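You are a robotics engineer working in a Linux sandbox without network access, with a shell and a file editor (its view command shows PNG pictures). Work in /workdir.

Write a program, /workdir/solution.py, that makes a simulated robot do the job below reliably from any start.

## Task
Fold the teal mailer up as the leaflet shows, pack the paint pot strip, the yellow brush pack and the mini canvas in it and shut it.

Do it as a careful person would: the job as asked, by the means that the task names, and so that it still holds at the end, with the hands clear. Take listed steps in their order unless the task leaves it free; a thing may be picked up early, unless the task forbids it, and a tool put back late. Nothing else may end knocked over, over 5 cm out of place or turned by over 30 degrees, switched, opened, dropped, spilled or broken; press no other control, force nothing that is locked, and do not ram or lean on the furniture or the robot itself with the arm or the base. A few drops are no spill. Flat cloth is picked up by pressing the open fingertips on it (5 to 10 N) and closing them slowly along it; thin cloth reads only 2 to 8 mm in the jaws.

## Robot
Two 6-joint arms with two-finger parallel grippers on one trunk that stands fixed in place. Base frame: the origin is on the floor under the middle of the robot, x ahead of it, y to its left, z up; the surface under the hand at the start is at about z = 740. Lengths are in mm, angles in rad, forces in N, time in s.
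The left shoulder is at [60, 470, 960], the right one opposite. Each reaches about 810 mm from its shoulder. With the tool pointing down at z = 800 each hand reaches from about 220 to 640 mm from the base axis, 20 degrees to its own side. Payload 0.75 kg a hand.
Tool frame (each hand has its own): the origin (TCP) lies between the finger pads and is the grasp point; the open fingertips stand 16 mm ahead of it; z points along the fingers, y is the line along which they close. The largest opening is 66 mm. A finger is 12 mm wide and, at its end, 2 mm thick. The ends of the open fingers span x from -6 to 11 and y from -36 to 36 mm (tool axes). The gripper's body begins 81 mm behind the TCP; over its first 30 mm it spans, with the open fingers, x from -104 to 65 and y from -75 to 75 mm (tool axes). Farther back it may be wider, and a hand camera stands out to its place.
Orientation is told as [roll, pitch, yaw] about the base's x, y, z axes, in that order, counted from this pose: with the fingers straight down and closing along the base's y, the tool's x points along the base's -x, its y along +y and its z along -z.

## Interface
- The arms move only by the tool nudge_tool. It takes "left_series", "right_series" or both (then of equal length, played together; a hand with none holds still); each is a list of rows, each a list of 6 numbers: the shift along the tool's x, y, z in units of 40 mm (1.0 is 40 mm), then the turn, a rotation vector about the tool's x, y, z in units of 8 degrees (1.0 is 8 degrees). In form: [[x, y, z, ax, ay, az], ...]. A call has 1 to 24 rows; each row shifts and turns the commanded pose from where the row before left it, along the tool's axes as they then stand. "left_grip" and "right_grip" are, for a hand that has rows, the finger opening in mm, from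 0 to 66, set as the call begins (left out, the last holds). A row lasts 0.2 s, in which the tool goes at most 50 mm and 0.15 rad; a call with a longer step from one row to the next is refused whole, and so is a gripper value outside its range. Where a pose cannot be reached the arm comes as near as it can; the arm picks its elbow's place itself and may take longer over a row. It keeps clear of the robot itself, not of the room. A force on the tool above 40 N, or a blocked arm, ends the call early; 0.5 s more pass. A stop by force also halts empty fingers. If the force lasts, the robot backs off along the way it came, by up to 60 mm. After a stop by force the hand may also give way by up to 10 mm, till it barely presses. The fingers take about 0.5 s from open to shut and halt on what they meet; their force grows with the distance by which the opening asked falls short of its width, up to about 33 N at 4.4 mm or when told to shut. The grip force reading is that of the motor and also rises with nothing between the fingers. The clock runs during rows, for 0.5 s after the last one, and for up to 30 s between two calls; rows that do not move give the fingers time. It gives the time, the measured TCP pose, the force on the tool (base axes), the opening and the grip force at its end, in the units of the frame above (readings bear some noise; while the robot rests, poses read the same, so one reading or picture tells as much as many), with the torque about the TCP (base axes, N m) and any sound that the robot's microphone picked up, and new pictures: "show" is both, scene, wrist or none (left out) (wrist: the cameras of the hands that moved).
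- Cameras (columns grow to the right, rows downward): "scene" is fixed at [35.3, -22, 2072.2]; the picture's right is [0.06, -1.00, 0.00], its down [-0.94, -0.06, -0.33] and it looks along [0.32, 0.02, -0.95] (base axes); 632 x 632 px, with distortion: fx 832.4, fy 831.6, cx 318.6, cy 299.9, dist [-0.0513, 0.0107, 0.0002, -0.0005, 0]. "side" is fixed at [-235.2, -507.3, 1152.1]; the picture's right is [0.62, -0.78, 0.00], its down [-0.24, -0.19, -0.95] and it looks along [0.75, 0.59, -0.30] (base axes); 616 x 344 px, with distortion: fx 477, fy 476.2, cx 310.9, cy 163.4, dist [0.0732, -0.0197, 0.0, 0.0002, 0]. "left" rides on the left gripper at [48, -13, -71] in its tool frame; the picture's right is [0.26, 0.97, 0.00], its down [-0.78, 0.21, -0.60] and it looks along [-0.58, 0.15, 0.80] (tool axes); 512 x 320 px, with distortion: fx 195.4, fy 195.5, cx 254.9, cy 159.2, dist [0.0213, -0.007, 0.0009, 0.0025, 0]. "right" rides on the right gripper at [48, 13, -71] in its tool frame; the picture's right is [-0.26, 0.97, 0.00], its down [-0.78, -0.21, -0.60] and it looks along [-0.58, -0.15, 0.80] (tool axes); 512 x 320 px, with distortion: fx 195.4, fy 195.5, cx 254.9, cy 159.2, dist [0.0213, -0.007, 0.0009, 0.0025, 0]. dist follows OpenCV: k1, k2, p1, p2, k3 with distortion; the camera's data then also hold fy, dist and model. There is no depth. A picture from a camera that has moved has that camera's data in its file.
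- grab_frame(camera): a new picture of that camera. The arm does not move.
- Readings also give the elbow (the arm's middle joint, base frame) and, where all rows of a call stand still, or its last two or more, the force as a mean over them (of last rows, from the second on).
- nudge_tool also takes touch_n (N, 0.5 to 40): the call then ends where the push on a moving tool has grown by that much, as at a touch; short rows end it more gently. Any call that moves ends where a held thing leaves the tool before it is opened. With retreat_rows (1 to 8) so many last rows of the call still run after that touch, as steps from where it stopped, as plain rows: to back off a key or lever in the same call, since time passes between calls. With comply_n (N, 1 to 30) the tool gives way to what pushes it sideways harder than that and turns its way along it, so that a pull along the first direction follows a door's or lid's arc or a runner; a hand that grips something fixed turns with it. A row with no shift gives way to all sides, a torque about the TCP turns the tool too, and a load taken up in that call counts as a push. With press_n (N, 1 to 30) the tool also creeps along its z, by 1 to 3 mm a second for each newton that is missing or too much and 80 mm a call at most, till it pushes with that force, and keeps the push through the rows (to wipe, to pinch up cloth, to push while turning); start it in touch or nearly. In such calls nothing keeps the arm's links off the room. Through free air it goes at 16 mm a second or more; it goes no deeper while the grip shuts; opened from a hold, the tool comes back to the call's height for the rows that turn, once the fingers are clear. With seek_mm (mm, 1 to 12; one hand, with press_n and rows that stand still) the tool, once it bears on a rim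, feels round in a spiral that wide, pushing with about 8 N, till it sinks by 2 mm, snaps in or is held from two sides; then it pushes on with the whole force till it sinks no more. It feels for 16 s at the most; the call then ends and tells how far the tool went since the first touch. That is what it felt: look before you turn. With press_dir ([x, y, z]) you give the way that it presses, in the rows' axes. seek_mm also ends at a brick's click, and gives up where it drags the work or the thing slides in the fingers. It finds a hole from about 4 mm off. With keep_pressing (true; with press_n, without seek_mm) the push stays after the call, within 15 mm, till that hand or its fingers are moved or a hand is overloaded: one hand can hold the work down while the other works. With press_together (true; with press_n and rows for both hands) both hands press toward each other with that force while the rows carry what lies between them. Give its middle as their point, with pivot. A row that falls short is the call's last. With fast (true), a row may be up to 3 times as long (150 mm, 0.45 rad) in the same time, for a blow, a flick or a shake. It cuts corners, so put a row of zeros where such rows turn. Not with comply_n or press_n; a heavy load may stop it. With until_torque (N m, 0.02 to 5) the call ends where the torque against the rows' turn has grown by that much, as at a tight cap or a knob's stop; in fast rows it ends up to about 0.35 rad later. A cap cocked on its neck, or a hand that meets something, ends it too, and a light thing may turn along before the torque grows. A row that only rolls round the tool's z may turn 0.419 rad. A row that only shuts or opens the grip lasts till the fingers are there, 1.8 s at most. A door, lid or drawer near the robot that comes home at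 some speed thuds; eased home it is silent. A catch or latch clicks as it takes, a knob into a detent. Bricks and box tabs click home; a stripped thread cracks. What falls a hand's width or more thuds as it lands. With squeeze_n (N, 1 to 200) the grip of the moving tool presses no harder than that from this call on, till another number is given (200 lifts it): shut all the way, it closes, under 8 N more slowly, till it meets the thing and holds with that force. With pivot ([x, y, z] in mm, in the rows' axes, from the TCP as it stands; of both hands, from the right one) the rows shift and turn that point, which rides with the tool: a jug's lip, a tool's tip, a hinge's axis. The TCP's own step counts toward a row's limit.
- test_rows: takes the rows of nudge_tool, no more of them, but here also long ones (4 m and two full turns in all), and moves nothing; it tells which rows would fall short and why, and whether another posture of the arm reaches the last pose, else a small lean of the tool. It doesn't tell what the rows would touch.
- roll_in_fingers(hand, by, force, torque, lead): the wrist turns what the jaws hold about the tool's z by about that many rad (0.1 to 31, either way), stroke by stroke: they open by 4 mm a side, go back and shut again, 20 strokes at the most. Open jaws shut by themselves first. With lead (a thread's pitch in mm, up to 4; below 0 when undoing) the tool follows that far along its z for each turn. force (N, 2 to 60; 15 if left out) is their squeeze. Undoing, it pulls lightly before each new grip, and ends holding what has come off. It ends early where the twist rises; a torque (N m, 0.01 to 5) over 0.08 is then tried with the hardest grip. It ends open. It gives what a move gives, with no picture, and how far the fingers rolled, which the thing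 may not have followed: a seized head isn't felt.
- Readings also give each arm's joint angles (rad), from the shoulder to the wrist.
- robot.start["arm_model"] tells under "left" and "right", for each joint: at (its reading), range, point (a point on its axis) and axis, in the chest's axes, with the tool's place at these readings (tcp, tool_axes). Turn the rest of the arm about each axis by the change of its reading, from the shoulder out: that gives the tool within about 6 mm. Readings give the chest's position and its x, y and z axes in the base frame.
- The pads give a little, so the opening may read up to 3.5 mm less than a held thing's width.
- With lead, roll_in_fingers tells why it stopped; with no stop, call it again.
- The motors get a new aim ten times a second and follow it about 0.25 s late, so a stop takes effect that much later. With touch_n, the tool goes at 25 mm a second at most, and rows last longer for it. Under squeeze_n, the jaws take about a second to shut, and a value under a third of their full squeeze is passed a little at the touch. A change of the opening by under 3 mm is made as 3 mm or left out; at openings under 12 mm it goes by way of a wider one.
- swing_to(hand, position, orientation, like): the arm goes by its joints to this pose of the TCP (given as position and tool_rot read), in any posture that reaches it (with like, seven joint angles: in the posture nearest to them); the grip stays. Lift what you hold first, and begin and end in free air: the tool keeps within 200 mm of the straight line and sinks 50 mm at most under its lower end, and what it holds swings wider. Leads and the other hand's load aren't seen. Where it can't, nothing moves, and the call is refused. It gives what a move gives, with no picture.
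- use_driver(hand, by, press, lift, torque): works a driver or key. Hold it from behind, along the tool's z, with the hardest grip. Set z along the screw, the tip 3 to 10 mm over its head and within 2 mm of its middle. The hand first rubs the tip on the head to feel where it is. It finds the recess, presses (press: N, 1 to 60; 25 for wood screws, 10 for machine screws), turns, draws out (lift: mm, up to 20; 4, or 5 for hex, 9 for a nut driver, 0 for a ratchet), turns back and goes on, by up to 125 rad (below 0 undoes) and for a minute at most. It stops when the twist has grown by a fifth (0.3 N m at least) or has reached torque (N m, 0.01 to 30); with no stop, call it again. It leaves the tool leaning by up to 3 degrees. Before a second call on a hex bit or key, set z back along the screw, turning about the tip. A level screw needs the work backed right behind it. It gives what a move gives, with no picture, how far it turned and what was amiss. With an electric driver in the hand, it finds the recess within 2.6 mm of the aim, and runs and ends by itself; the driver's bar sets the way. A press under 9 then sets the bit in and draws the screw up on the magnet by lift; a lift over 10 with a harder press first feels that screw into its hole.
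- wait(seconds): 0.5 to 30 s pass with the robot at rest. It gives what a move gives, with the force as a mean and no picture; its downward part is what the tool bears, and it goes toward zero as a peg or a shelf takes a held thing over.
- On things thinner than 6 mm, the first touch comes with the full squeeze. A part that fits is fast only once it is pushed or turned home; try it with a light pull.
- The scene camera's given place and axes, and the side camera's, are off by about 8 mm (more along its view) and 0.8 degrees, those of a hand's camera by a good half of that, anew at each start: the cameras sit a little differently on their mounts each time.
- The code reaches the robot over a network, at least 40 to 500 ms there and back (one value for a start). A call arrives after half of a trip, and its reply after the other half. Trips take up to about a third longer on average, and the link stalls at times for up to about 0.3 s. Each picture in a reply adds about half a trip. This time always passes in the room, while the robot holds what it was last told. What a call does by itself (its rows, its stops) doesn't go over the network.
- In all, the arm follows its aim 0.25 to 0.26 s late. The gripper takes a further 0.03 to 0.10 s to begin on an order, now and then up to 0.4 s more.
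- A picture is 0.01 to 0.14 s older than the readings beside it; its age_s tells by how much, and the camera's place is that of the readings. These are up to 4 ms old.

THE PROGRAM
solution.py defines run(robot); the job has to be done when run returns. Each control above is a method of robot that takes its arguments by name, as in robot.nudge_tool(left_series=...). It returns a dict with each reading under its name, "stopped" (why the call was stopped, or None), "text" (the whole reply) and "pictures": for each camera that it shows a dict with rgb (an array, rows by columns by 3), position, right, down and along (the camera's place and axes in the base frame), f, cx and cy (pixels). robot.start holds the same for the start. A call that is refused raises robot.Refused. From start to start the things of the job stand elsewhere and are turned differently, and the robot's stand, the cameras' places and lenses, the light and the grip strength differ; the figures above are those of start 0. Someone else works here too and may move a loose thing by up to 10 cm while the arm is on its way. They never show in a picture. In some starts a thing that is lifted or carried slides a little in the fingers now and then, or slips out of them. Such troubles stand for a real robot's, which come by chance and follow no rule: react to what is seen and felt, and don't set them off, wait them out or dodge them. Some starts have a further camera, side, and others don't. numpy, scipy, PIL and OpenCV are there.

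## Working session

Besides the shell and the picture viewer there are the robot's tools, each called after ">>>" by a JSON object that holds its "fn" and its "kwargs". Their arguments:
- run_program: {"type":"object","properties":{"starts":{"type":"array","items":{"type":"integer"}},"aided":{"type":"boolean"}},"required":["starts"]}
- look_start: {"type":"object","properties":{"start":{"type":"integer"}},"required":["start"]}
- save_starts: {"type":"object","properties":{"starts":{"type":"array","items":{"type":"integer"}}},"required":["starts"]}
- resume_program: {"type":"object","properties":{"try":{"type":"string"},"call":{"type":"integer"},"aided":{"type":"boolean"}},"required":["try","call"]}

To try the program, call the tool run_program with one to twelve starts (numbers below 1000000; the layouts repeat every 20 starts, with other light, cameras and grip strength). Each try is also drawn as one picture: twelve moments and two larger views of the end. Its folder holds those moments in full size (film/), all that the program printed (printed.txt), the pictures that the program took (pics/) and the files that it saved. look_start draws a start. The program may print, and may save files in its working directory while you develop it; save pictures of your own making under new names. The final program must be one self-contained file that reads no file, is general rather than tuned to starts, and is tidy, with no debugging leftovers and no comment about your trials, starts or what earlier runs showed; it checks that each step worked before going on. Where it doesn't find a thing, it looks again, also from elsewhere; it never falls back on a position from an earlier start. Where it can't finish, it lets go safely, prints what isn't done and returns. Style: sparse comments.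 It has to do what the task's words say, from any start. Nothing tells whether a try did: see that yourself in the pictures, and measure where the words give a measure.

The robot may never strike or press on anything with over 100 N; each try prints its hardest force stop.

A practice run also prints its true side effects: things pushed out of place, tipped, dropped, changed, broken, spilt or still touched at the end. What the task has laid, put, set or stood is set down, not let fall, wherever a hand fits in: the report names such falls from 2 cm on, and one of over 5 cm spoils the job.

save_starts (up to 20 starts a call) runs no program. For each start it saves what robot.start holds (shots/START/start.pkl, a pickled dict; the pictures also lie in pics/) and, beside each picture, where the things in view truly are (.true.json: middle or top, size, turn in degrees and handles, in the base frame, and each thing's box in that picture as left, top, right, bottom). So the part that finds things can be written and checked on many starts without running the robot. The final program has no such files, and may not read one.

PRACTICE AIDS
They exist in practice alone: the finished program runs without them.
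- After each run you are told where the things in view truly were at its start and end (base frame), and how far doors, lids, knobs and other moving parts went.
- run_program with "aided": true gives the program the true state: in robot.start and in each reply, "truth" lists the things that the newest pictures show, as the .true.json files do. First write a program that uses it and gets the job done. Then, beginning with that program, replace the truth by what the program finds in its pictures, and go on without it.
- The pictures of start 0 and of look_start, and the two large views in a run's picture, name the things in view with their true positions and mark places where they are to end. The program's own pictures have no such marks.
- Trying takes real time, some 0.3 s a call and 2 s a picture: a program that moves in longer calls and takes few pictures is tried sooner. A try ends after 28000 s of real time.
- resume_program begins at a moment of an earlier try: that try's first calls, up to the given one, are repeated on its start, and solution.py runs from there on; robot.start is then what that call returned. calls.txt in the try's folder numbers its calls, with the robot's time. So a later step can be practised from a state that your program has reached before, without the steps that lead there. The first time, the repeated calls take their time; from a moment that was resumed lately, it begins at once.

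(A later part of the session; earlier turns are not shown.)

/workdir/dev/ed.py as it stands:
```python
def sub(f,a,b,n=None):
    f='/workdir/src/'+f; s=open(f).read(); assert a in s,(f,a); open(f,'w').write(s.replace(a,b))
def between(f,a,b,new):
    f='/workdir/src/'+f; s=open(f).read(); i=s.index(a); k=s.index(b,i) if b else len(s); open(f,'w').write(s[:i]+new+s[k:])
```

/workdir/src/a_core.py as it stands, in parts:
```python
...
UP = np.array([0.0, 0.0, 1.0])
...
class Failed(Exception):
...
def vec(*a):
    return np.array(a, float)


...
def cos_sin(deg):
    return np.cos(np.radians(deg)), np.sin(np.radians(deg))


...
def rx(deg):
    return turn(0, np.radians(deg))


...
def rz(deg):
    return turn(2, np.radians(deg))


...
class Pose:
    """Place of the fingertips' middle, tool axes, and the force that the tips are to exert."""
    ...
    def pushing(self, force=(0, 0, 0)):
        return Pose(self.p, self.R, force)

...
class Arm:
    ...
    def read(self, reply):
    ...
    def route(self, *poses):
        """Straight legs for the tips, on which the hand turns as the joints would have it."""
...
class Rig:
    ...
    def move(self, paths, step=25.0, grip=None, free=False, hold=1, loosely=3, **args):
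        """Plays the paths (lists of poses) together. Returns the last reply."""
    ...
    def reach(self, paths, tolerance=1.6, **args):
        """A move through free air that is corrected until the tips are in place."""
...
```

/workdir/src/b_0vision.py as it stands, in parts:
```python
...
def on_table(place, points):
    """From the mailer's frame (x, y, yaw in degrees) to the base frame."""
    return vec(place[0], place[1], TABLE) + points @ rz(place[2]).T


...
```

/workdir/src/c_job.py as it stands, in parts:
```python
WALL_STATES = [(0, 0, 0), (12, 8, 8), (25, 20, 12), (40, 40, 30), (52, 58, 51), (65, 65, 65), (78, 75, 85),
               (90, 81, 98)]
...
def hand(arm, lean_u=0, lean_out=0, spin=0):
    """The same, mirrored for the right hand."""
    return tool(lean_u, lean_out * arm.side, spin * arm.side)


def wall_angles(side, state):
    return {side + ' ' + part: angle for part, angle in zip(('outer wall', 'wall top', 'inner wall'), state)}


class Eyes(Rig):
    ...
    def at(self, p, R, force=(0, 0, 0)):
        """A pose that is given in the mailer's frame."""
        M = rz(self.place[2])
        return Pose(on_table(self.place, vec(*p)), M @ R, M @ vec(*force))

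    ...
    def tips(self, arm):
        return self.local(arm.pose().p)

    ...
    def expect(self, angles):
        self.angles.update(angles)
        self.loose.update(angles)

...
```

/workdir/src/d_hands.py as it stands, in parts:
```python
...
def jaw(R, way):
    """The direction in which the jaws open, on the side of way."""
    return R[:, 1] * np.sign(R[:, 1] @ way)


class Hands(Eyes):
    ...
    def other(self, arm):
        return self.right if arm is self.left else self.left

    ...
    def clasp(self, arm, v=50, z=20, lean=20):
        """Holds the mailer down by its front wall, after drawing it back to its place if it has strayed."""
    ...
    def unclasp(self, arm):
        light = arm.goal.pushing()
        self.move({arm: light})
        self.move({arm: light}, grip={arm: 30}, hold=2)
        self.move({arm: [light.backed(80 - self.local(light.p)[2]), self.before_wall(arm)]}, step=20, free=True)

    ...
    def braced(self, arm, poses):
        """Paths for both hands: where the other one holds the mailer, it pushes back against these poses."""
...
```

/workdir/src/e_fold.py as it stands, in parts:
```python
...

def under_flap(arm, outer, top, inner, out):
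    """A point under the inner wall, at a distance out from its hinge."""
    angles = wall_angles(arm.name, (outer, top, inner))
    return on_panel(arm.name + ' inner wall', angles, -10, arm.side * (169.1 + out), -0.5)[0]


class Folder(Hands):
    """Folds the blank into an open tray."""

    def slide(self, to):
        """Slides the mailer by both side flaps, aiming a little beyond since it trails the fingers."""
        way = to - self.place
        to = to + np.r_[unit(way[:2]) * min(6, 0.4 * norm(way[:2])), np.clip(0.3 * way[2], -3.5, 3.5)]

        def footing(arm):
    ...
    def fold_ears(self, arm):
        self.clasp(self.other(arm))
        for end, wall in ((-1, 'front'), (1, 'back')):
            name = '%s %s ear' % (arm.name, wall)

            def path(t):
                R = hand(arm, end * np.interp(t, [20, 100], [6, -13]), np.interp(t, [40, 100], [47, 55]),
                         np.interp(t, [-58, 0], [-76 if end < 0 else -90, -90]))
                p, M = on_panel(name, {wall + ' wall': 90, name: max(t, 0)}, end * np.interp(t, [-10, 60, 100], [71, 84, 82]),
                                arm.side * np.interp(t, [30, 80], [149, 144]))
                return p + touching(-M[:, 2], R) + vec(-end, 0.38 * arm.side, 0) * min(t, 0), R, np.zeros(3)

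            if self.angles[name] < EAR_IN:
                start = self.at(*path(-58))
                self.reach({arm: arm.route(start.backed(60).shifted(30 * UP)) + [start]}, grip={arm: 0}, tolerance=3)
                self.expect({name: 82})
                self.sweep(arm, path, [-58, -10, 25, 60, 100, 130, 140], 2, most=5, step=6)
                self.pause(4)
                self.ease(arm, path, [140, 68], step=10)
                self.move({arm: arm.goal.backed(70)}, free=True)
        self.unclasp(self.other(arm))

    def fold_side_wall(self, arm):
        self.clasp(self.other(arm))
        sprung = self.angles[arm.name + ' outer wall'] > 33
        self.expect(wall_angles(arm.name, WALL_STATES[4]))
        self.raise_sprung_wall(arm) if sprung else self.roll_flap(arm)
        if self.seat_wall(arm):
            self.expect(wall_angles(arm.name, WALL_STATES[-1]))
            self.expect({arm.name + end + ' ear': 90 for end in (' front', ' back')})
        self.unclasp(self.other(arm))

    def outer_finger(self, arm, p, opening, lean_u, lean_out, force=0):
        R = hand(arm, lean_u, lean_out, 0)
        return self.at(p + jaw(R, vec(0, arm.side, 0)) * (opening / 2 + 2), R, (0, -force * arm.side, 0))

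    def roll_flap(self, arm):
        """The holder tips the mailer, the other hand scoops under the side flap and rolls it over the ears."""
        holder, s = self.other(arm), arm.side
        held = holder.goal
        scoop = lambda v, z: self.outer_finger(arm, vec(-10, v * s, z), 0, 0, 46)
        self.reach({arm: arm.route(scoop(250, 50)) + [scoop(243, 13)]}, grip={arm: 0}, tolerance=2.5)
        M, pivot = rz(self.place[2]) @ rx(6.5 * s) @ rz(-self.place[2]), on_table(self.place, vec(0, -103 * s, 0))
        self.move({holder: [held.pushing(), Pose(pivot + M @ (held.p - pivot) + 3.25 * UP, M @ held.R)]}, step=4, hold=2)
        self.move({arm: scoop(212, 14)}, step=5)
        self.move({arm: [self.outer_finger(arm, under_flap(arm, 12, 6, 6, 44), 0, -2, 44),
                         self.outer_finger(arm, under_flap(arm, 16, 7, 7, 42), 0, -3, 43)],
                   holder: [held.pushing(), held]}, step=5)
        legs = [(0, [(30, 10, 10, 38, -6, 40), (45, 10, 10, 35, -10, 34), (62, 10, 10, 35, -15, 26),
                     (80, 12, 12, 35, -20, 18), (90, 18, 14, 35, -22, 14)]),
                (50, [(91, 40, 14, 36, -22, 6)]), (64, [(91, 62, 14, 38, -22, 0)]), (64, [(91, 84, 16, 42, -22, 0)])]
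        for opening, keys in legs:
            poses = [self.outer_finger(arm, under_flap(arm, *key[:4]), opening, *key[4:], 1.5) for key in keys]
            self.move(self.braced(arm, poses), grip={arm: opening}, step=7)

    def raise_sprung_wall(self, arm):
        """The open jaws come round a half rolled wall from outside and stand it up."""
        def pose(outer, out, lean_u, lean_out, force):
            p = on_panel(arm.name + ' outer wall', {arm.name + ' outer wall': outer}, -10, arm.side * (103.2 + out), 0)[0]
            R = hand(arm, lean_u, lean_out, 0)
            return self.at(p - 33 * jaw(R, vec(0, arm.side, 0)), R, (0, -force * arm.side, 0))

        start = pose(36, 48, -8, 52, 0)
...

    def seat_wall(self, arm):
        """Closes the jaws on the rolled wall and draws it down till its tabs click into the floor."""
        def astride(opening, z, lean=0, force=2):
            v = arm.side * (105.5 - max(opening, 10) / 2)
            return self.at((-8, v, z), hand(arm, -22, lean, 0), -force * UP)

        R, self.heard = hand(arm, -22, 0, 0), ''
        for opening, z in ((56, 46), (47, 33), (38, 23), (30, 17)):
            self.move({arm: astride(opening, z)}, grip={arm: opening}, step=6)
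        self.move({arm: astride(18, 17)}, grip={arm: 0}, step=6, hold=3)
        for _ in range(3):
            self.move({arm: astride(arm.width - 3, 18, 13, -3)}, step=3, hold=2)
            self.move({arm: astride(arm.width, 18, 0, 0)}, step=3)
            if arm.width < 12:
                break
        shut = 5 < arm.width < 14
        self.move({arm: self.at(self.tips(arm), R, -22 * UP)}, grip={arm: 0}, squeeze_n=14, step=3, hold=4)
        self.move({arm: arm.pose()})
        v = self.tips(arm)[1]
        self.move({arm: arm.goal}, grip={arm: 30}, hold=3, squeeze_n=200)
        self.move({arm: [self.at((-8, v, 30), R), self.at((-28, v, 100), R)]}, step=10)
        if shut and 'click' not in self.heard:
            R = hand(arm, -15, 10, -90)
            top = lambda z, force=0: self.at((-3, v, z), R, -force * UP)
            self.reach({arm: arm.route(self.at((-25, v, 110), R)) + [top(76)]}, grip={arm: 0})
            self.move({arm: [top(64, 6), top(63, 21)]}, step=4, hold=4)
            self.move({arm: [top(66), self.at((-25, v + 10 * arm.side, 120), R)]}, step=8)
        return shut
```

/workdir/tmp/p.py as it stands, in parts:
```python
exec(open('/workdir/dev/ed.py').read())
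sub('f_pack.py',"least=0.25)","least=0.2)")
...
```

```bash
cd /workdir && awk '$1>=239 && $1<=274' runs/070_start4/lines.txt | sed 's/  */ /g' | cut -c1-190; for r in runs/06[02]* runs/070*; do grep -E "^[0-9]+ (left|right) ears" $r/lines.txt | sed "s|^|$(basename $r) |; s/  */ /g" | cut -c1-110; done
```

```text
239 front wall [417 9 -1] err[0 0 0] fw=95/95 lfe=-38/-40 rfe=-38/-39
 239 > the right ears
 240 fold_ears/clasp L [-90 194 129] e[ 1 -1 -1] F[-3 3 0] w43.9 | box [0 0 0] t0 z1 fw=95 lbe=-44 lfe=-38 llw=4 rfe=-38
 241 fold_ears/clasp L [-63 71 74] e[-1 1 -3] F[-4 3 1] w43.9 | box [0 0 0] t0 z1 bw=85 fw=95 lbe=-44 lfe=-38 llw=4 rfe=-38
 242 fold_ears/clasp L [-63 70 76] e[-1 0 0] F[-1 0 -2] w43.9 | box [0 0 0] t0 z1 bw=85 fw=95 lbe=-44 lfe=-38 llw=4 rfe=-38
 243 fold_ears/clasp L [-61 49 19] e[ 1 -1 -1] F[-3 3 3] w43.9 | box [0 0 0] t0 z1 bw=85 fw=95 lbe=-44 lfe=-38 llw=4 rfe=-38
 244 clasp/pinch L [-62 49 20] e[-1 -1 0] F[0 0 0] w1.9 | box [1 0 0] t0 z1 bw=85 fw=91 lbe=-44 lfe=-38 llw=4 rfe=-38
 245 fold_ears/clasp L [-63 49 19] e[-1 0 -1] F[ 1 0 18] w1.9 | box [0 1 0] t0 z1 bw=85 fw=91 lbe=-44 lfe=-38 llw=4 rfe=-38
 246 attempt/fold_ears R [-124 -126 12] e[0 1 1] F[-2 -1 3] w0.0 | box [0 1 0] t0 z1 bw=85 fw=91 lbe=-44 lfe=-38 rfe=-38
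 247 fold_ears/sweep L [-63 49 19] e[-1 0 -1] F[ 2 0 18] w1.9 | R [ -72 -146 12] e[ 3 -1 1] F[-3 -2 3] w0.0 | box [0 1 0] t0 z1 bw=85 fw=91 lbe=-44 lfe=-38 rfe=-4
 248 fold_ears/sweep L [-63 49 19] e[ 0 0 -1] F[-1 0 8] w1.9 | R [ -45 -146 18] e[0 0 0] F[-4 -2 2] w0.0 | box [0 1 1] t0 z1 bw=85 fw=92 lfe=-38 rbe=-44 rfe=20
 249 fold_ears/sweep L [-63 49 19] e[ 0 0 -1] F[-3 1 7] w1.9 | R [ -25 -129 23] e[-1 -1 0] F[-5 -2 3] w0.0 | box [1 1 1] t0 z1 bw=85 fw=91 lfe=-38 rbe=-44 rfe=52
 250 fold_ears/sweep L [-63 49 19] e[ 0 0 -1] F[-2 2 7] w1.9 | R [-16 -99 22] e[ 1 -2 0] F[-4 -3 2] w0.0 | box [1 1 1] t0 z1 bw=85 fw=91 lfe=-38 rbe=-44 rfe=96
 251 fold_ears/sweep L [-63 49 19] e[ 0 0 -1] F[-2 1 7] w1.9 | R [-25 -75 22] e[0 0 0] F[-3 -3 2] w0.0 | box [1 1 1] t0 z1 bw=85 fw=91 lfe=-38 rbe=-44 rfe=131
 252 fold_ears/sweep L [-63 49 19] e[ 0 0 -1] F[-2 1 6] w1.9 | R [-30 -68 23] e[0 2 1] F[ 3 2 -3] w0.0 | box [1 1 1] t0 z1 bw=85 fw=91 lfe=-38 rbe=-44 rfe=144
 254 ease/sweep L [-63 49 19] e[ 0 0 -1] F[ 0 -1 17] w1.9 | R [ -21 -122 23] e[1 0 0] F[ 5 3 -3] w0.0 | box [1 1 1] t0 z1 bw=85 fw=91 lfe=-38 rbe=-44 rfe=83
 255 attempt/fold_ears R [ -14 -177 67] e[2 0 0] F[ 4 2 -4] w0.0 | box [1 1 1] t0 z1 bw=85 fw=91 lfe=-38 rbe=-44 rfe=83
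 256 attempt/fold_ears R [ 121 -128 11] e[-2 -1 0] F[-6 -3 3] w0.0 | box [1 1 1] t0 z1 bw=85 fw=91 lfe=-38 rbe=-44
 257 fold_ears/sweep L [-62 49 19] e[ 0 0 -1] F[-3 1 7] w1.9 | R [ 75 -148 9] e[ 0 -3 -2] F[ 7 1 -3] w0.0 | box [1 1 1] t0 z0 bw=91 fw=92 lfe=-38 rfe=83
 258 fold_ears/sweep L [-63 49 19] e[ 0 0 -1] F[ 0 2 10] w1.9 | R [ 43 -145 16] e[-2 1 -1] F[ 6 2 -3] w0.0 | box [1 1 1] t0 z1 bw=91 fw=91 lfe=-38 rbe=30 rfe=83
 259 fold_ears/sweep L [-63 49 19] e[ 0 0 -1] F[ 4 -4 8] w1.9 | R [ 26 -129 24] e[ 1 -1 0] F[ 6 1 -3] w0.0 | box [1 1 1] t0 z1 bw=91 fw=91 lfe=-38 rbe=58 rfe=83
 260 fold_ears/sweep L [-63 49 19] e[-1 0 -1] F[ 3 -3 8] w1.9 | R [ 16 -95 21] e[-1 2 0] F[1 0 1] w0.0 | box [1 1 1] t0 z1 bw=91 fw=91 lfe=-38 rbe=98 rfe=83
 261 fold_ears/sweep L [-63 49 19] e[-1 0 -1] F[ 5 -5 8] w1.9 | R [ 25 -75 22] e[0 0 0] F[-3 -4 3] w0.0 | box [1 1 1] t0 z1 bw=91 fw=91 lfe=-38 rbe=124 rfe=83
 262 fold_ears/sweep L [-63 49 19] e[-1 0 -1] F[ 5 -4 8] w1.9 | R [ 29 -69 22] e[-1 0 0] F[-5 -3 2] w0.0 | box [1 1 1] t0 z1 bw=90 fw=91 lfe=-38 rbe=133 rfe=83
 264 ease/sweep L [-63 49 19] e[-1 0 -1] F[-2 1 19] w1.9 | R [ 22 -122 23] e[0 0 0] F[-2 0 -3] w0.0 | box [1 1 1] t0 z1 bw=90 fw=91 lfe=-38 rbe=78 rfe=70
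 265 attempt/fold_ears R [ 15 -177 67] e[-1 -1 -1] F[ 3 3 -5] w0.0 | box [1 1 1] t0 z1 bw=90 fw=91 lfe=-38 rbe=78 rfe=70
 266 fold_ears/unclasp L [-60 47 21] e[ 2 -2 1] F[-1 1 -2] w1.9 | box [ 4 -1 1] t1 z2 bw=90 fw=90 lfe=-38 rbe=78 rfe=70
 267 fold_ears/unclasp L [-60 46 23] e[ 3 -3 3] F[-1 0 -2] w29.8 | box [ 4 -1 1] t0 z0 bw=90 fw=89 lfe=-38 rbe=78 rfe=70
 268 fold_ears/unclasp L [-99 128 104] e[ 1 -2 -1] F[ 4 -3 0] w29.8 | box [ 4 -1 1] t0 z0 lfe=-38 llw=4 rbe=78 rfe=70
 269 attempt/survey L [-84 234 145] e[-1 0 0] F[ 3 -3 0] w29.8 | R [ -66 -303 171] e[ 1 -2 1] F[ 3 1 -1] w0.0 | box [ 4 -1 1] t0 z0 lbe=-44 lfe=-38 llw=4 rfe=70
 270 attempt/survey L [-74 299 169] e[-1 0 -1] F[ 3 -1 -1] w29.8 | R [ -66 -303 171] e[ 1 -2 1] F[4 1 0] w0.0 | box [ 4 -1 1] t0 z0 lfe=-38 llw=4 rbe=78 rfe=70
 271 attempt/survey L [-74 299 171] e[-1 -1 1] F[-1 -1 -3] w65.8 | R [ -68 -301 169] e[ 0 -1 -1] F[ 0 -1 0] w66.0 | box [ 4 -1 1] t0 z0 lfe=-38 llw=4 rbe=78 rfe=70
274 right ears [422 8 1] err[0 0 0] rfe=70/81 rbe=78/83
 274 > the left ears
060_start16 257 right ears [411 8 -3] err[0 0 0] fw=89/84 rfe=81/85 rbe=83/85
060_start16 290 left ears [412 9 -3] err[0 0 0] lfe=80/87 lbe=81/81
062_start19 290 right ears [429 7 -2] err[1 0 0] rfe=79/78 rbe=81/76
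062_start19 324 left ears [433 10 -2] err[1 0 0] lfe=80/79 lbe=78/76
062_start2 252 right ears [422 4 2] err[ 0 -1 0] rfe=81/80 rbe=80/82
062_start2 285 left ears [423 4 1] err[ 0 -1 0] lfe=80/79 lbe=79/79
062_start5 282 right ears [426 5 2] err[ 1 -1 0] rfe=82/81 rbe=78/80
062_start5 316 left ears [428 6 2] err[0 0 0] lfe=81/80 lbe=77/76
070_start1 269 right ears [416 11 0] err[1 0 0] rfe=80/79 rbe=80/82
070_start1 303 left ears [416 13 0] err[0 0 0] lfe=81/76 lbe=81/77
070_start16 277 right ears [420 6 0] err[1 0 0] fw=89/89 rfe=81/85 rbe=80/83
070_start16 311 left ears [422 5 0] err[0 0 0] lfe=82/81 lbe=80/81
070_start4 274 right ears [422 8 1] err[0 0 0] rfe=70/81 rbe=78/83
070_start4 309 left ears [423 10 1] err[ 0 -1 0] lfe=79/81 lbe=83/85
070_start6 269 right ears [414 8 -1] err[ 1 -1 0] fw=88/89 rfe=83/77 rbe=80/80
070_start6 306 left ears [414 7 -2] err[ 1 -1 0] lfe=82/84 lbe=80/82
070_start8 304 right ears [418 12 1] err[1 0 0] rfe=80/77 rbe=82/77
070_start8 338 left ears [419 14 1] err[ 1 -1 0] lfe=81/79 lbe=82/79
```

```bash
cd /workdir && cp -r src old/src_070 && cat dev/ed.py && python3 - <<'E'
exec(open('dev/ed.py').read())
f='src/e_fold.py'
between(f,'    def fold_side_wall(self, arm):','    def seat_wall(self, arm):','''    def fold_side_wall(self, arm):
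        self.clasp(self.other(arm))
        self.expect(wall_angles(arm.name, WALL_STATES[4]))
        self.scoop_flap(arm)
        self.roll_flap(arm)
        if self.seat_wall(arm):
            self.expect(wall_angles(arm.name, WALL_STATES[-1]))
            self.expect({arm.name + end + ' ear': 90 for end in (' front', ' back')})
        self.unclasp(self.other(arm))

    def outer_finger(self, arm, v, z, opening, lean_u, lean_out, force=0):
        """The pose that puts the tip of the outer finger at a place beside the tray."""
        R = hand(arm, lean_u, lean_out, 0)
        p = vec(-10, v * arm.side, z) - jaw(R, vec(0, arm.side, 0)) * opening / 2
        return self.at(p, R, (0, -force * arm.side, 0))

    def scoop_flap(self, arm):
        """The holder tips the mailer, so that the other hand gets under the side flap and on to its outer wall."""
        holder, tip = self.other(arm), partial(self.outer_finger, arm)
        held = holder.goal
        self.reach({arm: arm.route(tip(251, 49, 0, 0, 46)) + [tip(244, 12, 0, 0, 46)]}, grip={arm: 0}, tolerance=2.5)
        M = rz(self.place[2]) @ rx(6.5 * arm.side) @ rz(-self.place[2])
        pivot = on_table(self.place, vec(0, -103 * arm.side, 0))
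        tipped = Pose(pivot + M @ (held.p - pivot) + 3.25 * UP, M @ held.R)
        self.move({holder: [held.pushing(), tipped]}, step=4, hold=2)
        self.move({arm: tip(213, 13, 0, 0, 46)}, step=5)
        self.move({arm: [tip(210, 29, 0, -2, 46), tip(206, 37, 0, -3, 46)], holder: [held.pushing(), held]}, step=5)
        self.move({arm: [tip(186, 60, 0, -5, 48), tip(169, 14, 0, -7, 48), tip(151, 10, 0, -8, 48)]}, step=7)

    def roll_flap(self, arm):
        """The outer finger stands the wall up against the ears, the inner one leads the flap over them."""
        tip = partial(self.outer_finger, arm)
        rising = [tip(105 + 49 * cos_sin(t)[0], 49 * cos_sin(t)[1], 0, -8 - t / 7.5, 48 + t / 15, 2.5)
                  for t in (25, 40, 55, 72, 90)]
        self.move(self.braced(arm, rising), step=7)
        for opening, leans in ((20, [54]), (38, [54]), (56, [54, 36, 18, 0])):
            poses = [tip(105, 50, opening, -22, lean, 2) for lean in leans]
            self.move(self.braced(arm, poses), grip={arm: opening}, step=9)

''')
between(f,'def under_flap(','class Folder','')
sub(f,'''            self.move({arm: astride(opening, z)}, grip={arm: opening}, step=6)
''','''            self.move({arm: astride(opening, z)}, grip={arm: opening}, step=6)
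            if self.tips(arm)[2] > z + 9:
                raise Failed('the jaws do not go down over the wall')
''')
E
dev/mk && python3 dev/dry.py "[0,4]" c 2>&1 | tail -40
```

```text
def sub(f,a,b,n=None):
    f='/workdir/src/'+f; s=open(f).read(); assert a in s,(f,a); open(f,'w').write(s.replace(a,b))
def between(f,a,b,new):
    f='/workdir/src/'+f; s=open(f).read(); i=s.index(a); k=s.index(b,i) if b else len(s); open(f,'w').write(s[:i]+new+s[k:])
  249 seat_wall 30 seat_wall 1279 R.d405/right lid wing 8 
  250 seat_wall 30 seat_wall 1280 R.d405/right lid wing 8 
  300 pack 1477 set_down 1440 R.rail/lid 8 
  301 pack 1477 set_down 1441 R.rail/lid 8 
  319 attempt 32 crease_tuck_flap 1510 L.f-1/tuck flap -3 
  328 crease_wing 1523 clasp 953 R.rail/tuck flap 6 
  382 shut_lid 1593 tuck_in 1570 R.rail/right lid wing 8 R.rail/lid 8 
  383 shut_lid 1593 tuck_in 1571 R.rail/lid 3 R.rail/right lid wing 4 
  384 shut_lid 1593 tuck_in 1573 R.rail/lid 3 R.rail/right lid wing 4 
  385 shut_lid 1593 tuck_in 1578 L.f-1/tuck flap -4 L.f+1/lid -4 
  391 shut_lid 1593 tuck_in 1582 L.f+1/tuck flap -10 
  393 attempt 32 shut_lid 1598 L.cam/tuck flap -0 
  394 attempt 32 shut_lid 1599 L.cam/tuck flap -0 
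  395 attempt 32 shut_lid 1600 L.cam/tuck flap 1 
done 0 396 [] {'pps': array([455., 450.,   0.]), 'ybp': array([ 500., -450.,    0.]), 'mc': array([ 320., -450.,    0.])}
  69 fold_back_wall 1130 take_wing 1116   left J5min 63 jump 1 elbow 66 J46 166
  74 fold_back_wall 1138 sweep 1001   left J5min 51 jump 8 elbow 66 J46 166
  220 seat_wall 30 seat_wall 1276 L.d405/left lid wing 7 
  222 seat_wall 30 seat_wall 1277 L.d405/left lid wing 7 
  223 seat_wall 30 seat_wall 1279 L.d405/left lid wing 5 
  224 seat_wall 30 seat_wall 1280 L.d405/left lid wing 6 
  225 seat_wall 30 seat_wall 1284 L.d405/left lid wing 7 
  226 seat_wall 30 seat_wall 1285 L.d405/left lid wing 7 
  227 seat_wall 30 seat_wall 1287 L.d405/left lid wing 7 
  228 seat_wall 30 seat_wall 1288 L.d405/left lid wing 7 
  251 seat_wall 30 seat_wall 1279 R.d405/right lid wing 8 
  252 seat_wall 30 seat_wall 1280 R.d405/right lid wing 8 
  302 pack 1477 set_down 1440 R.rail/lid 8 
  303 pack 1477 set_down 1441 R.rail/lid 8 
  321 attempt 32 crease_tuck_flap 1510 L.f-1/tuck flap -3 
  330 crease_wing 1523 clasp 953 R.rail/tuck flap 6 
  384 shut_lid 1593 tuck_in 1570 R.rail/right lid wing 8 R.rail/lid 8 
  385 shut_lid 1593 tuck_in 1571 R.rail/lid 3 R.rail/right lid wing 4 
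  386 shut_lid 1593 tuck_in 1573 R.rail/lid 3 R.rail/right lid wing 4 
  387 shut_lid 1593 tuck_in 1578 L.f-1/tuck flap -4 L.f+1/lid -4 
  393 shut_lid 1593 tuck_in 1582 L.f+1/tuck flap -10 
  395 attempt 32 shut_lid 1598 L.cam/tuck flap -0 
  396 attempt 32 shut_lid 1599 L.cam/tuck flap -0 
  397 attempt 32 shut_lid 1600 L.cam/tuck flap 1 
done 4 398 [] {'pps': array([455., 450.,   0.]), 'ybp': array([ 500., -450.,    0.]), 'mc': array([ 320., -450.,    0.])}Traceback (most recent call last):
  File "<stdin>", line 3, in <module>
  File "<string>", line 4, in between
FileNotFoundError: [Errno 2] No such file or directory: '/workdir/src/src/e_fold.py'
```

```bash
cd /workdir && python3 - <<'E'
exec(open('dev/ed.py').read())
f='e_fold.py'
between(f,'    def fold_side_wall(self, arm):','    def seat_wall(self, arm):','''    def fold_side_wall(self, arm):
        self.clasp(self.other(arm))
        self.expect(wall_angles(arm.name, WALL_STATES[4]))
        self.scoop_flap(arm)
        self.roll_flap(arm)
        if self.seat_wall(arm):
            self.expect(wall_angles(arm.name, WALL_STATES[-1]))
            self.expect({arm.name + end + ' ear': 90 for end in (' front', ' back')})
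        self.unclasp(self.other(arm))

    def outer_finger(self, arm, v, z, opening, lean_u, lean_out, force=0):
        """The pose that puts the tip of the outer finger at a place beside the tray."""
        R = hand(arm, lean_u, lean_out, 0)
        p = vec(-10, v * arm.side, z) - jaw(R, vec(0, arm.side, 0)) * opening / 2
        return self.at(p, R, (0, -force * arm.side, 0))

    def scoop_flap(self, arm):
        """The holder tips the mailer, so that the other hand gets under the side flap and on to its outer wall."""
        holder, tip = self.other(arm), partial(self.outer_finger, arm)
        held = holder.goal
        self.reach({arm: arm.route(tip(251, 49, 0, 0, 46)) + [tip(244, 12, 0, 0, 46)]}, grip={arm: 0}, tolerance=2.5)
        M = rz(self.place[2]) @ rx(6.5 * arm.side) @ rz(-self.place[2])
        pivot = on_table(self.place, vec(0, -103 * arm.side, 0))
        tipped = Pose(pivot + M @ (held.p - pivot) + 3.25 * UP, M @ held.R)
        self.move({holder: [held.pushing(), tipped]}, step=4, hold=2)
        self.move({arm: tip(213, 13, 0, 0, 46)}, step=5)
        self.move({arm: [tip(210, 29, 0, -2, 46), tip(206, 37, 0, -3, 46)], holder: [held.pushing(), held]}, step=5)
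        self.move({arm: [tip(186, 60, 0, -5, 48), tip(169, 14, 0, -7, 48), tip(151, 10, 0, -8, 48)]}, step=7)

    def roll_flap(self, arm):
        """The outer finger stands the wall up against the ears, the inner one leads the flap over them."""
        tip = partial(self.outer_finger, arm)
        rising = [tip(105 + 49 * cos_sin(t)[0], 49 * cos_sin(t)[1], 0, -8 - t / 7.5, 48 + t / 15, 2.5)
                  for t in (25, 40, 55, 72, 90)]
        self.move(self.braced(arm, rising), step=7)
        for opening, leans in ((20, [54]), (38, [54]), (56, [54, 36, 18, 0])):
            poses = [tip(105, 50, opening, -22, lean, 2) for lean in leans]
            self.move(self.braced(arm, poses), grip={arm: opening}, step=9)

''')
between(f,'def under_flap(','class Folder','')
sub(f,'''            self.move({arm: astride(opening, z)}, grip={arm: opening}, step=6)
''','''            self.move({arm: astride(opening, z)}, grip={arm: opening}, step=6)
            if self.tips(arm)[2] > z + 9:
                raise Failed('the jaws do not go down over the wall')
''')
E
dev/mk && python3 dev/dry.py "[4]" c 2>&1 | grep -E "scoop|roll|done|Err"; dev/mk - 070_start4:342,070_start4:372,070_start4:309 "MAX_TRIES=1; STOP_AFTER='side wall'"
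```

```text
  215 fold_side_wall 1221 roll_flap 1251 L.f+1/left front ear -3 
  218 fold_side_wall 1221 roll_flap 1254   left J5min 6 jump 56 elbow 90 J46 133
  244 fold_side_wall 1221 roll_flap 1251 R.f-1/right front ear -3 
  247 fold_side_wall 1221 roll_flap 1254   right J5min 8 jump 43 elbow 84 J46 130
done 4 400 [] {'pps': array([455., 450.,   0.]), 'ybp': array([ 500., -450.,    0.]), 'mc': array([ 320., -450.,    0.])}
```

>>> {"fn": "resume_program", "kwargs": {"try": "070_start4", "call": 342, "aided": true}}

```text
start 4: the program ran to its end; ended at 848 s after 29 calls; force stops 0; side effects: none; picture: runs/071_start4/film.png
truly, at the start (base frame, mm): teal mailer middle [328.0, 43.0, 741.0], turned -63.0 degrees; paint pot strip middle [355.0, 326.0, 749.0], turned -169.0 degrees; teal mailer inside top [332.0, 45.0, 743.0], turned -63.0 degrees; yellow brush pack middle [410.0, -327.0, 748.0], turned 97.0 degrees; mini canvas middle [550.0, -226.0, 748.0], turned 8.0 degrees; teal mailer left outer wall middle [268.0, 162.0, 741.0], turned to 0.0 degrees (shut 90.0, open 0.0); teal mailer left back ear middle [350.0, 197.0, 741.0], turned to 0.0 degrees (shut 90.0, open 0.0); teal mailer back wall middle [409.0, 85.0, 741.0], turned to -0.0 degrees (shut 90.0, open 0.0); teal mailer left wall top middle [253.0, 191.0, 741.0], turned to 0.0 degrees (shut 90.0, open 0.0); teal mailer right front ear middle [306.0, -111.0, 741.0], turned to -0.0 degrees (shut 90.0, open 0.0); teal mailer left inner wall middle [238.0, 220.0, 741.0], turned to 0.0 degrees (shut 90.0, open 0.0); teal mailer left front ear middle [191.0, 116.0, 741.0], turned to -0.0 degrees (shut 90.0, open 0.0); teal mailer left lid wing middle [439.0, 227.0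, 741.0], turned to 0.0 degrees (shut 90.0, open 0.0); teal mailer right wall top middle [403.0, -105.0, 741.0], turned to 0.0 degrees (shut 90.0, open 0.0); teal mailer front wall middle [247.0, 2.0, 741.0], turned to 0.0 degrees (shut 90.0, open 0.0); teal mailer right inner wall middle [418.0, -133.0, 741.0], turned to 0.0 degrees (shut 90.0, open 0.0)
truly, at the end (base frame, mm): teal mailer middle [378.0, -28.0, 741.0], turned -100.0 degrees; paint pot strip middle [452.0, 451.0, 749.0], turned 0.0 degrees; teal mailer inside top [382.0, -28.0, 743.0], turned -100.0 degrees; yellow brush pack middle [494.0, -450.0, 748.0], turned 0.0 degrees; mini canvas middle [316.0, -449.0, 748.0], turned 180.0 degrees; teal mailer right inner wall middle [353.0, -177.0, 821.0], turned to 1.2 degrees (shut 90.0, open 0.0); teal mailer right lid wing middle [424.0, -151.0, 862.0], turned to 0.2 degrees (shut 90.0, open 0.0); teal mailer right wall top middle [354.0, -168.0, 790.0], turned to 22.6 degrees (shut 90.0, open 0.0); teal mailer right outer wall middle [358.0, -148.0, 764.0], turned to 49.6 degrees (shut 90.0, open 0.0); teal mailer right back ear middle [396.0, -134.0, 771.0], turned to 85.2 degrees (shut 90.0, open 0.0); teal mailer right front ear middle [328.0, -122.0, 769.0], turned to 87.6 degrees (shut 90.0, open 0.0); teal mailer tuck flap middle [448.0, -39.0, 946.0], turned to -1.4 degrees (shut 90.0, open 0.0); teal mailer left lid wing middle [461.0, 74.0, 862.0], turned to 3.8 degrees (shut 90.0, open 0.0); teal mailer left wall top middle [395.0, 71.0, 801.0], turned to 81.0 degrees (shut 90.0, open 0.0); teal mailer lid middle [443.0, -39.0, 860.0], turned to -0.7 degrees (shut 90.0, open 0.0); teal mailer left front ear middle [362.0, 77.0, 769.0],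 turned to 89.6 degrees (shut 90.0, open 0.0)
truly, parts that move: teal mailer left outer wall turns from 90 (shut) to 0 (open) degrees: 0 at the start, 0 to 90.4 on the way, 89.6 at the end; teal mailer left back ear turns from 90 (shut) to 0 (open) degrees: 0 at the start, -77.8 to 143.6 on the way, 89.5 at the end; teal mailer back wall turns from 90 (shut) to 0 (open) degrees: -0 at the start, -0.1 to 162.1 on the way, 88.2 at the end; teal mailer left wall top turns from 90 (shut) to 0 (open) degrees: 0 at the start, -0.2 to 99.5 on the way, 81 at the end; teal mailer right front ear turns from 90 (shut) to 0 (open) degrees: -0 at the start, -75.1 to 144 on the way, 87.6 at the end; teal mailer left inner wall turns from 90 (shut) to 0 (open) degrees: 0 at the start, 0 to 111.6 on the way, 98.2 at the end; teal mailer left front ear turns from 90 (shut) to 0 (open) degrees: -0 at the start, -75.1 to 135.9 on the way, 89.6 at the end; teal mailer left lid wing turns from 90 (shut) to 0 (open) degrees: 0 at the start, -28.2 to 80.2 on the way, 3.8 at the end
Trouble with the right side wall: the jaws do not go down over the wall
371 HALT stop
```

```bash
cd /workdir && cat runs/071_start4/lines.txt | sed 's/  */ /g' | cut -c1-190
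```

```text
 342 > the right side wall
 343 fold_side_wall/clasp L [-86 195 130] e[1 0 0] F[-4 2 0] w43.7 | box [ 0 -1 0] t0 z0 fw=90 llw=4
 344 fold_side_wall/clasp L [-62 70 76] e[ 0 -1 0] F[-3 4 2] w43.7 | box [ 0 -1 0] t0 z0 bw=88 fw=90 llw=4 rfe=70
 345 fold_side_wall/clasp L [-60 49 21] e[ 1 -1 1] F[-3 3 1] w43.7 | box [ 0 -1 0] t0 z0 bw=88 fw=90 llw=4 rbe=77 rfe=70
 346 fold_side_wall/clasp L [-60 48 21] e[ 1 -2 1] F[0 0 2] w43.7 | box [ 0 -1 0] t0 z0 bw=88 fw=90 llw=4 rbe=77 rfe=70
 347 fold_side_wall/clasp L [-62 50 19] e[ 0 0 -1] F[0 0 1] w43.7 | box [ 0 -1 0] t0 z0 bw=88 fw=90 llw=4 rbe=77 rfe=70
 348 clasp/pinch L [-63 51 19] e[-1 1 -1] F[-1 1 3] w1.9 | box [1 0 0] t0 z1 bw=88 fw=90 llw=4 rbe=77 rfe=70
 349 fold_side_wall/clasp L [-63 51 19] e[0 0 0] F[ 1 0 16] w1.9 | box [1 0 0] t0 z1 bw=88 fw=90 llw=4 rbe=77 rfe=70
 350 fold_side_wall/scoop_flap R [ -11 -244 11] e[-1 0 -1] F[-3 -1 3] w0.0 | box [0 0 0] t0 z1 bw=88 fw=90 rfe=70
 351 fold_side_wall/scoop_flap L [-63 52 27] e[ 0 -1 -1] F[ 4 -4 -3] w1.9 | box [1 0 0] t7 z14 bw=88 fw=90 rfe=70
 352 fold_side_wall/scoop_flap R [ -9 -214 13] e[ 1 -1 0] F[-4 -3 2] w0.0 | box [1 1 0] t7 z14 bw=88 fw=90 rfe=70
 353 fold_side_wall/scoop_flap L [-62 51 19] e[0 0 0] F[ 1 1 18] w1.9 | R [ -9 -209 36] e[ 1 -3 -1] F[ 5 1 -5] w0.0 | box [2 1 0] t0 z1 fw=89 rbe=77 rfe=70 riw=13 row=11 rwt=14
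 354 fold_side_wall/scoop_flap R [ -4 -163 8] e[ 6 -12 -2] F[-4 -8 5] w0.0 | box [3 1 1] t0 z0 fw=90 rbe=77 rfe=71 riw=11 row=8 rwt=49
 355 fold_side_wall/roll_flap L [-60 54 19] e[3 3 0] F[-1 5 7] w1.9 | R [ -10 -105 49] e[0 0 0] F[-2 -3 2] w0.0 | box [6 5 2] t0 z0 fw=90 rbe=89 rfe=89 row=85 rwt=22
 356 fold_side_wall/roll_flap L [-59 54 19] e[3 3 0] F[-2 3 7] w1.9 | R [ -6 -107 55] e[ 5 -8 -3] F[ 5 -3 -4] w19.7 | box [6 6 2] t0 z1 fw=90 rbe=90 rfe=90 row=90 rwt=22
 357 fold_side_wall/roll_flap L [-58 55 20] e[4 4 0] F[-3 7 11] w1.9 | R [ -6 -110 53] e[ 8 -16 -12] F[-1 -8 -7] w36.5 | box [8 7 3] t2 z3 fw=90 rbe=90 rfe=90 row=90 rwt=22
 358 fold_side_wall/roll_flap L [-48 66 18] e[14 15 -1] F[ 1 10 12] w3.6 | R [ 20 -106 64] e[ 30 -29 14] F[ -6 -21 18] w52.6 | box [24 28 11] t0 z0 fw=91 rbe=107 rfe=107 row=91 rwt=42
 359 fold_side_wall/seat_wall R [ 20 -106 65] e[ 28 -29 19] F[ -6 -18 25] w52.8 | box [24 28 11] t0 z0 fw=91 rbe=107 rfe=107 row=91 rwt=42
 359 TROUBLE the jaws do not go down over the wall [('fold_side_wall', 1222)]
 360 attempt/let_go L [-52 65 16] e[-4 -1 -1] F[-1 0 -4] w17.8 | box [14 45 14] t0 z0 fw=91 rbe=93 rfe=94 row=90 rwt=38
 361 attempt/let_go R [ 18 -91 66] e[1 0 1] F[ 1 1 -2] w65.5 | box [15 52 14] t0 z1 fw=91 rbe=89 rfe=90 row=88 rwt=38
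 362 attempt/let_go L [-49 75 46] e[0 0 0] F[ 3 -4 -3] w17.5 | box [16 52 14] t1 z2 fw=91 rbe=89 rfe=90 row=88 rwt=38
 363 attempt/let_go R [ 8 -92 93] e[ 2 -2 -1] F[ 5 5 -2] w65.5 | box [15 47 11] t8 z15 fw=91 rbe=89 rfe=89 row=84 rwt=34
 364 attempt/let_go L [-50 97 114] e[0 0 0] F[ 4 -4 -2] w17.5 | box [14 48 10] t8 z15 fw=91 rbe=89 rfe=89 row=84 rwt=34
 365 attempt/let_go R [-20 -92 155] e[ 0 0 -2] F[ 0 0 -3] w65.5 | box [-12 36 10] t26 z46 fw=91 rbe=87 rfe=88 row=68 rwt=33
 366 attempt/survey L [-60 222 148] e[0 0 0] F[ 4 -2 0] w17.5 | R [ -66 -276 170] e[0 1 2] F[3 1 0] w65.5 | box [-43 -40 -11] t0 z0 llw=4 rbe=85 rfe=88 row=50 rwt=23
 367 attempt/survey L [-67 300 170] e[0 0 0] F[ 4 -2 -1] w17.5 | R [ -72 -299 172] e[0 0 2] F[5 1 0] w65.5 | box [-43 -40 -11] t0 z0 llw=4 rbe=85 rfe=88 row=50 rwt=23
 368 attempt/survey L [-67 301 170] e[0 0 0] F[ 5 -1 -1] w65.5 | R [ -73 -301 170] e[-1 -2 0] F[-1 -1 0] w65.5 | box [-43 -40 -11] t0 z0 llw=4 rbe=85 rfe=88 row=50 rwt=23
371 right side wall [379 -28 -10] err[ 0 -1 -1] rfe=88/84 rbe=85/83 row=50/42 rwt=23/21 riw=1/21
371 HALT stop
```

```bash
cd /workdir && cp src/e_fold.py old/e_fold_direct.py && cp old/src_070/e_fold.py src/e_fold.py && python3 - <<'E'
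exec(open('dev/ed.py').read())
f='e_fold.py'
sub(f,'''            self.move({arm: astride(opening, z)}, grip={arm: opening}, step=6)
''','''            self.move({arm: astride(opening, z)}, grip={arm: opening}, step=6)
            if self.tips(arm)[2] > z + 9:
                raise Failed('the jaws do not go down over the wall')
''')
sub(f,'[-58, -10, 25, 60, 100, 130, 140]','[-58, -10, 25, 60, 100, 130, 145, 153]')
sub(f,'[140, 68], step=10','[153, 74], step=10')
sub(f,'self.expect({name: 82})','self.expect({name: 87})')
E
dev/mk && python3 dev/dry.py "[4]" c 2>&1 | grep -E "ears|roll|done|Err"; dev/mk - 070_start4:239 "MAX_TRIES=1; STOP_AFTER='right side wall'"
```

```text
done 4 402 [] {'pps': array([455., 450.,   0.]), 'ybp': array([ 500., -450.,    0.]), 'mc': array([ 320., -450.,    0.])}
```

>>> {"fn": "resume_program", "kwargs": {"try": "070_start4", "call": 239, "aided": true}}

```text
start 4: the program ran to its end; ended at 860 s after 140 calls; force stops 0; side effects: none; picture: runs/072_start4/film.png
truly, at the start (base frame, mm): teal mailer middle [328.0, 43.0, 741.0], turned -63.0 degrees; paint pot strip middle [355.0, 326.0, 749.0], turned -169.0 degrees; teal mailer inside top [332.0, 45.0, 743.0], turned -63.0 degrees; yellow brush pack middle [410.0, -327.0, 748.0], turned 97.0 degrees; mini canvas middle [550.0, -226.0, 748.0], turned 8.0 degrees; teal mailer left outer wall middle [268.0, 162.0, 741.0], turned to 0.0 degrees (shut 90.0, open 0.0); teal mailer left back ear middle [350.0, 197.0, 741.0], turned to 0.0 degrees (shut 90.0, open 0.0); teal mailer back wall middle [409.0, 85.0, 741.0], turned to -0.0 degrees (shut 90.0, open 0.0); teal mailer left wall top middle [253.0, 191.0, 741.0], turned to 0.0 degrees (shut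 90.0, open 0.0); teal mailer right front ear middle [306.0, -111.0, 741.0], turned to -0.0 degrees (shut 90.0, open 0.0); teal mailer left inner wall middle [238.0, 220.0, 741.0], turned to 0.0 degrees (shut 90.0, open 0.0); teal mailer left front ear middle [191.0, 116.0, 741.0], turned to -0.0 degrees (shut 90.0, open 0.0); teal mailer left lid wing middle [439.0, 227.0, 741.0], turned to 0.0 degrees (shut 90.0, open 0.0); teal mailer right wall top middle [403.0, -105.0, 741.0], turned to 0.0 degrees (shut 90.0, open 0.0); teal mailer front wall middle [247.0, 2.0, 741.0], turned to 0.0 degrees (shut 90.0, open 0.0); teal mailer right inner wall middle [418.0, -133.0, 741.0], turned to 0.0 degrees (shut 90.0, open 0.0)
truly, at the end (base frame, mm): teal mailer middle [427.0, 9.0, 741.0], turned -89.0 degrees; paint pot strip middle [452.0, 451.0, 749.0], turned 0.0 degrees; teal mailer inside top [431.0, 9.0, 743.0], turned -89.0 degrees; yellow brush pack middle [494.0, -450.0, 748.0], turned 0.0 degrees; mini canvas middle [316.0, -449.0, 748.0], turned 180.0 degrees; teal mailer left lid wing middle [487.0, 123.0, 862.0], turned to 3.9 degrees (shut 90.0, open 0.0); teal mailer right lid wing middle [491.0, -104.0, 862.0], turned to 0.2 degrees (shut 90.0, open 0.0); teal mailer right wall top middle [428.0, -91.0, 801.0], turned to 80.2 degrees (shut 90.0, open 0.0); teal mailer left wall top middle [426.0, 109.0, 801.0], turned to 80.1 degrees (shut 90.0, open 0.0); teal mailer right front ear middle [394.0, -92.0, 770.0], turned to 89.5 degrees (shut 90.0, open 0.0); teal mailer left front ear middle [392.0, 108.0, 770.0], turned to 89.5 degrees (shut 90.0, open 0.0); teal mailer right outer wall middle [428.0, -95.0, 771.0], turned to 89.6 degrees (shut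 90.0, open 0.0); teal mailer left outer wall middle [426.0, 112.0, 771.0], turned to 89.6 degrees (shut 90.0, open 0.0); teal mailer right inner wall middle [428.0, -88.0, 773.0], turned to 99.0 degrees (shut 90.0, open 0.0); teal mailer left inner wall middle [426.0, 105.0, 773.0], turned to 99.1 degrees (shut 90.0, open 0.0); teal mailer left back ear middle [460.0, 109.0, 770.0], turned to 89.5 degrees (shut 90.0, open 0.0)
truly, parts that move: teal mailer left outer wall turns from 90 (shut) to 0 (open) degrees: 0 at the start, 0 to 90.4 on the way, 89.6 at the end; teal mailer left back ear turns from 90 (shut) to 0 (open) degrees: 0 at the start, -77.8 to 153.2 on the way, 89.5 at the end; teal mailer back wall turns from 90 (shut) to 0 (open) degrees: -0 at the start, -0.1 to 162.1 on the way, 88.3 at the end; teal mailer left wall top turns from 90 (shut) to 0 (open) degrees: 0 at the start, -0.2 to 99.5 on the way, 80.1 at the end; teal mailer right front ear turns from 90 (shut) to 0 (open) degrees: -0 at the start, -75.1 to 157.8 on the way, 89.5 at the end; teal mailer left inner wall turns from 90 (shut) to 0 (open) degrees: 0 at the start, 0 to 112.8 on the way, 99.1 at the end; teal mailer left front ear turns from 90 (shut) to 0 (open) degrees: -0 at the start, -75.1 to 150.1 on the way, 89.5 at the end; teal mailer left lid wing turns from 90 (shut) to 0 (open) degrees: 0 at the start, -28.2 to 80.2 on the way, 3.9 at the end
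379 HALT stop
```

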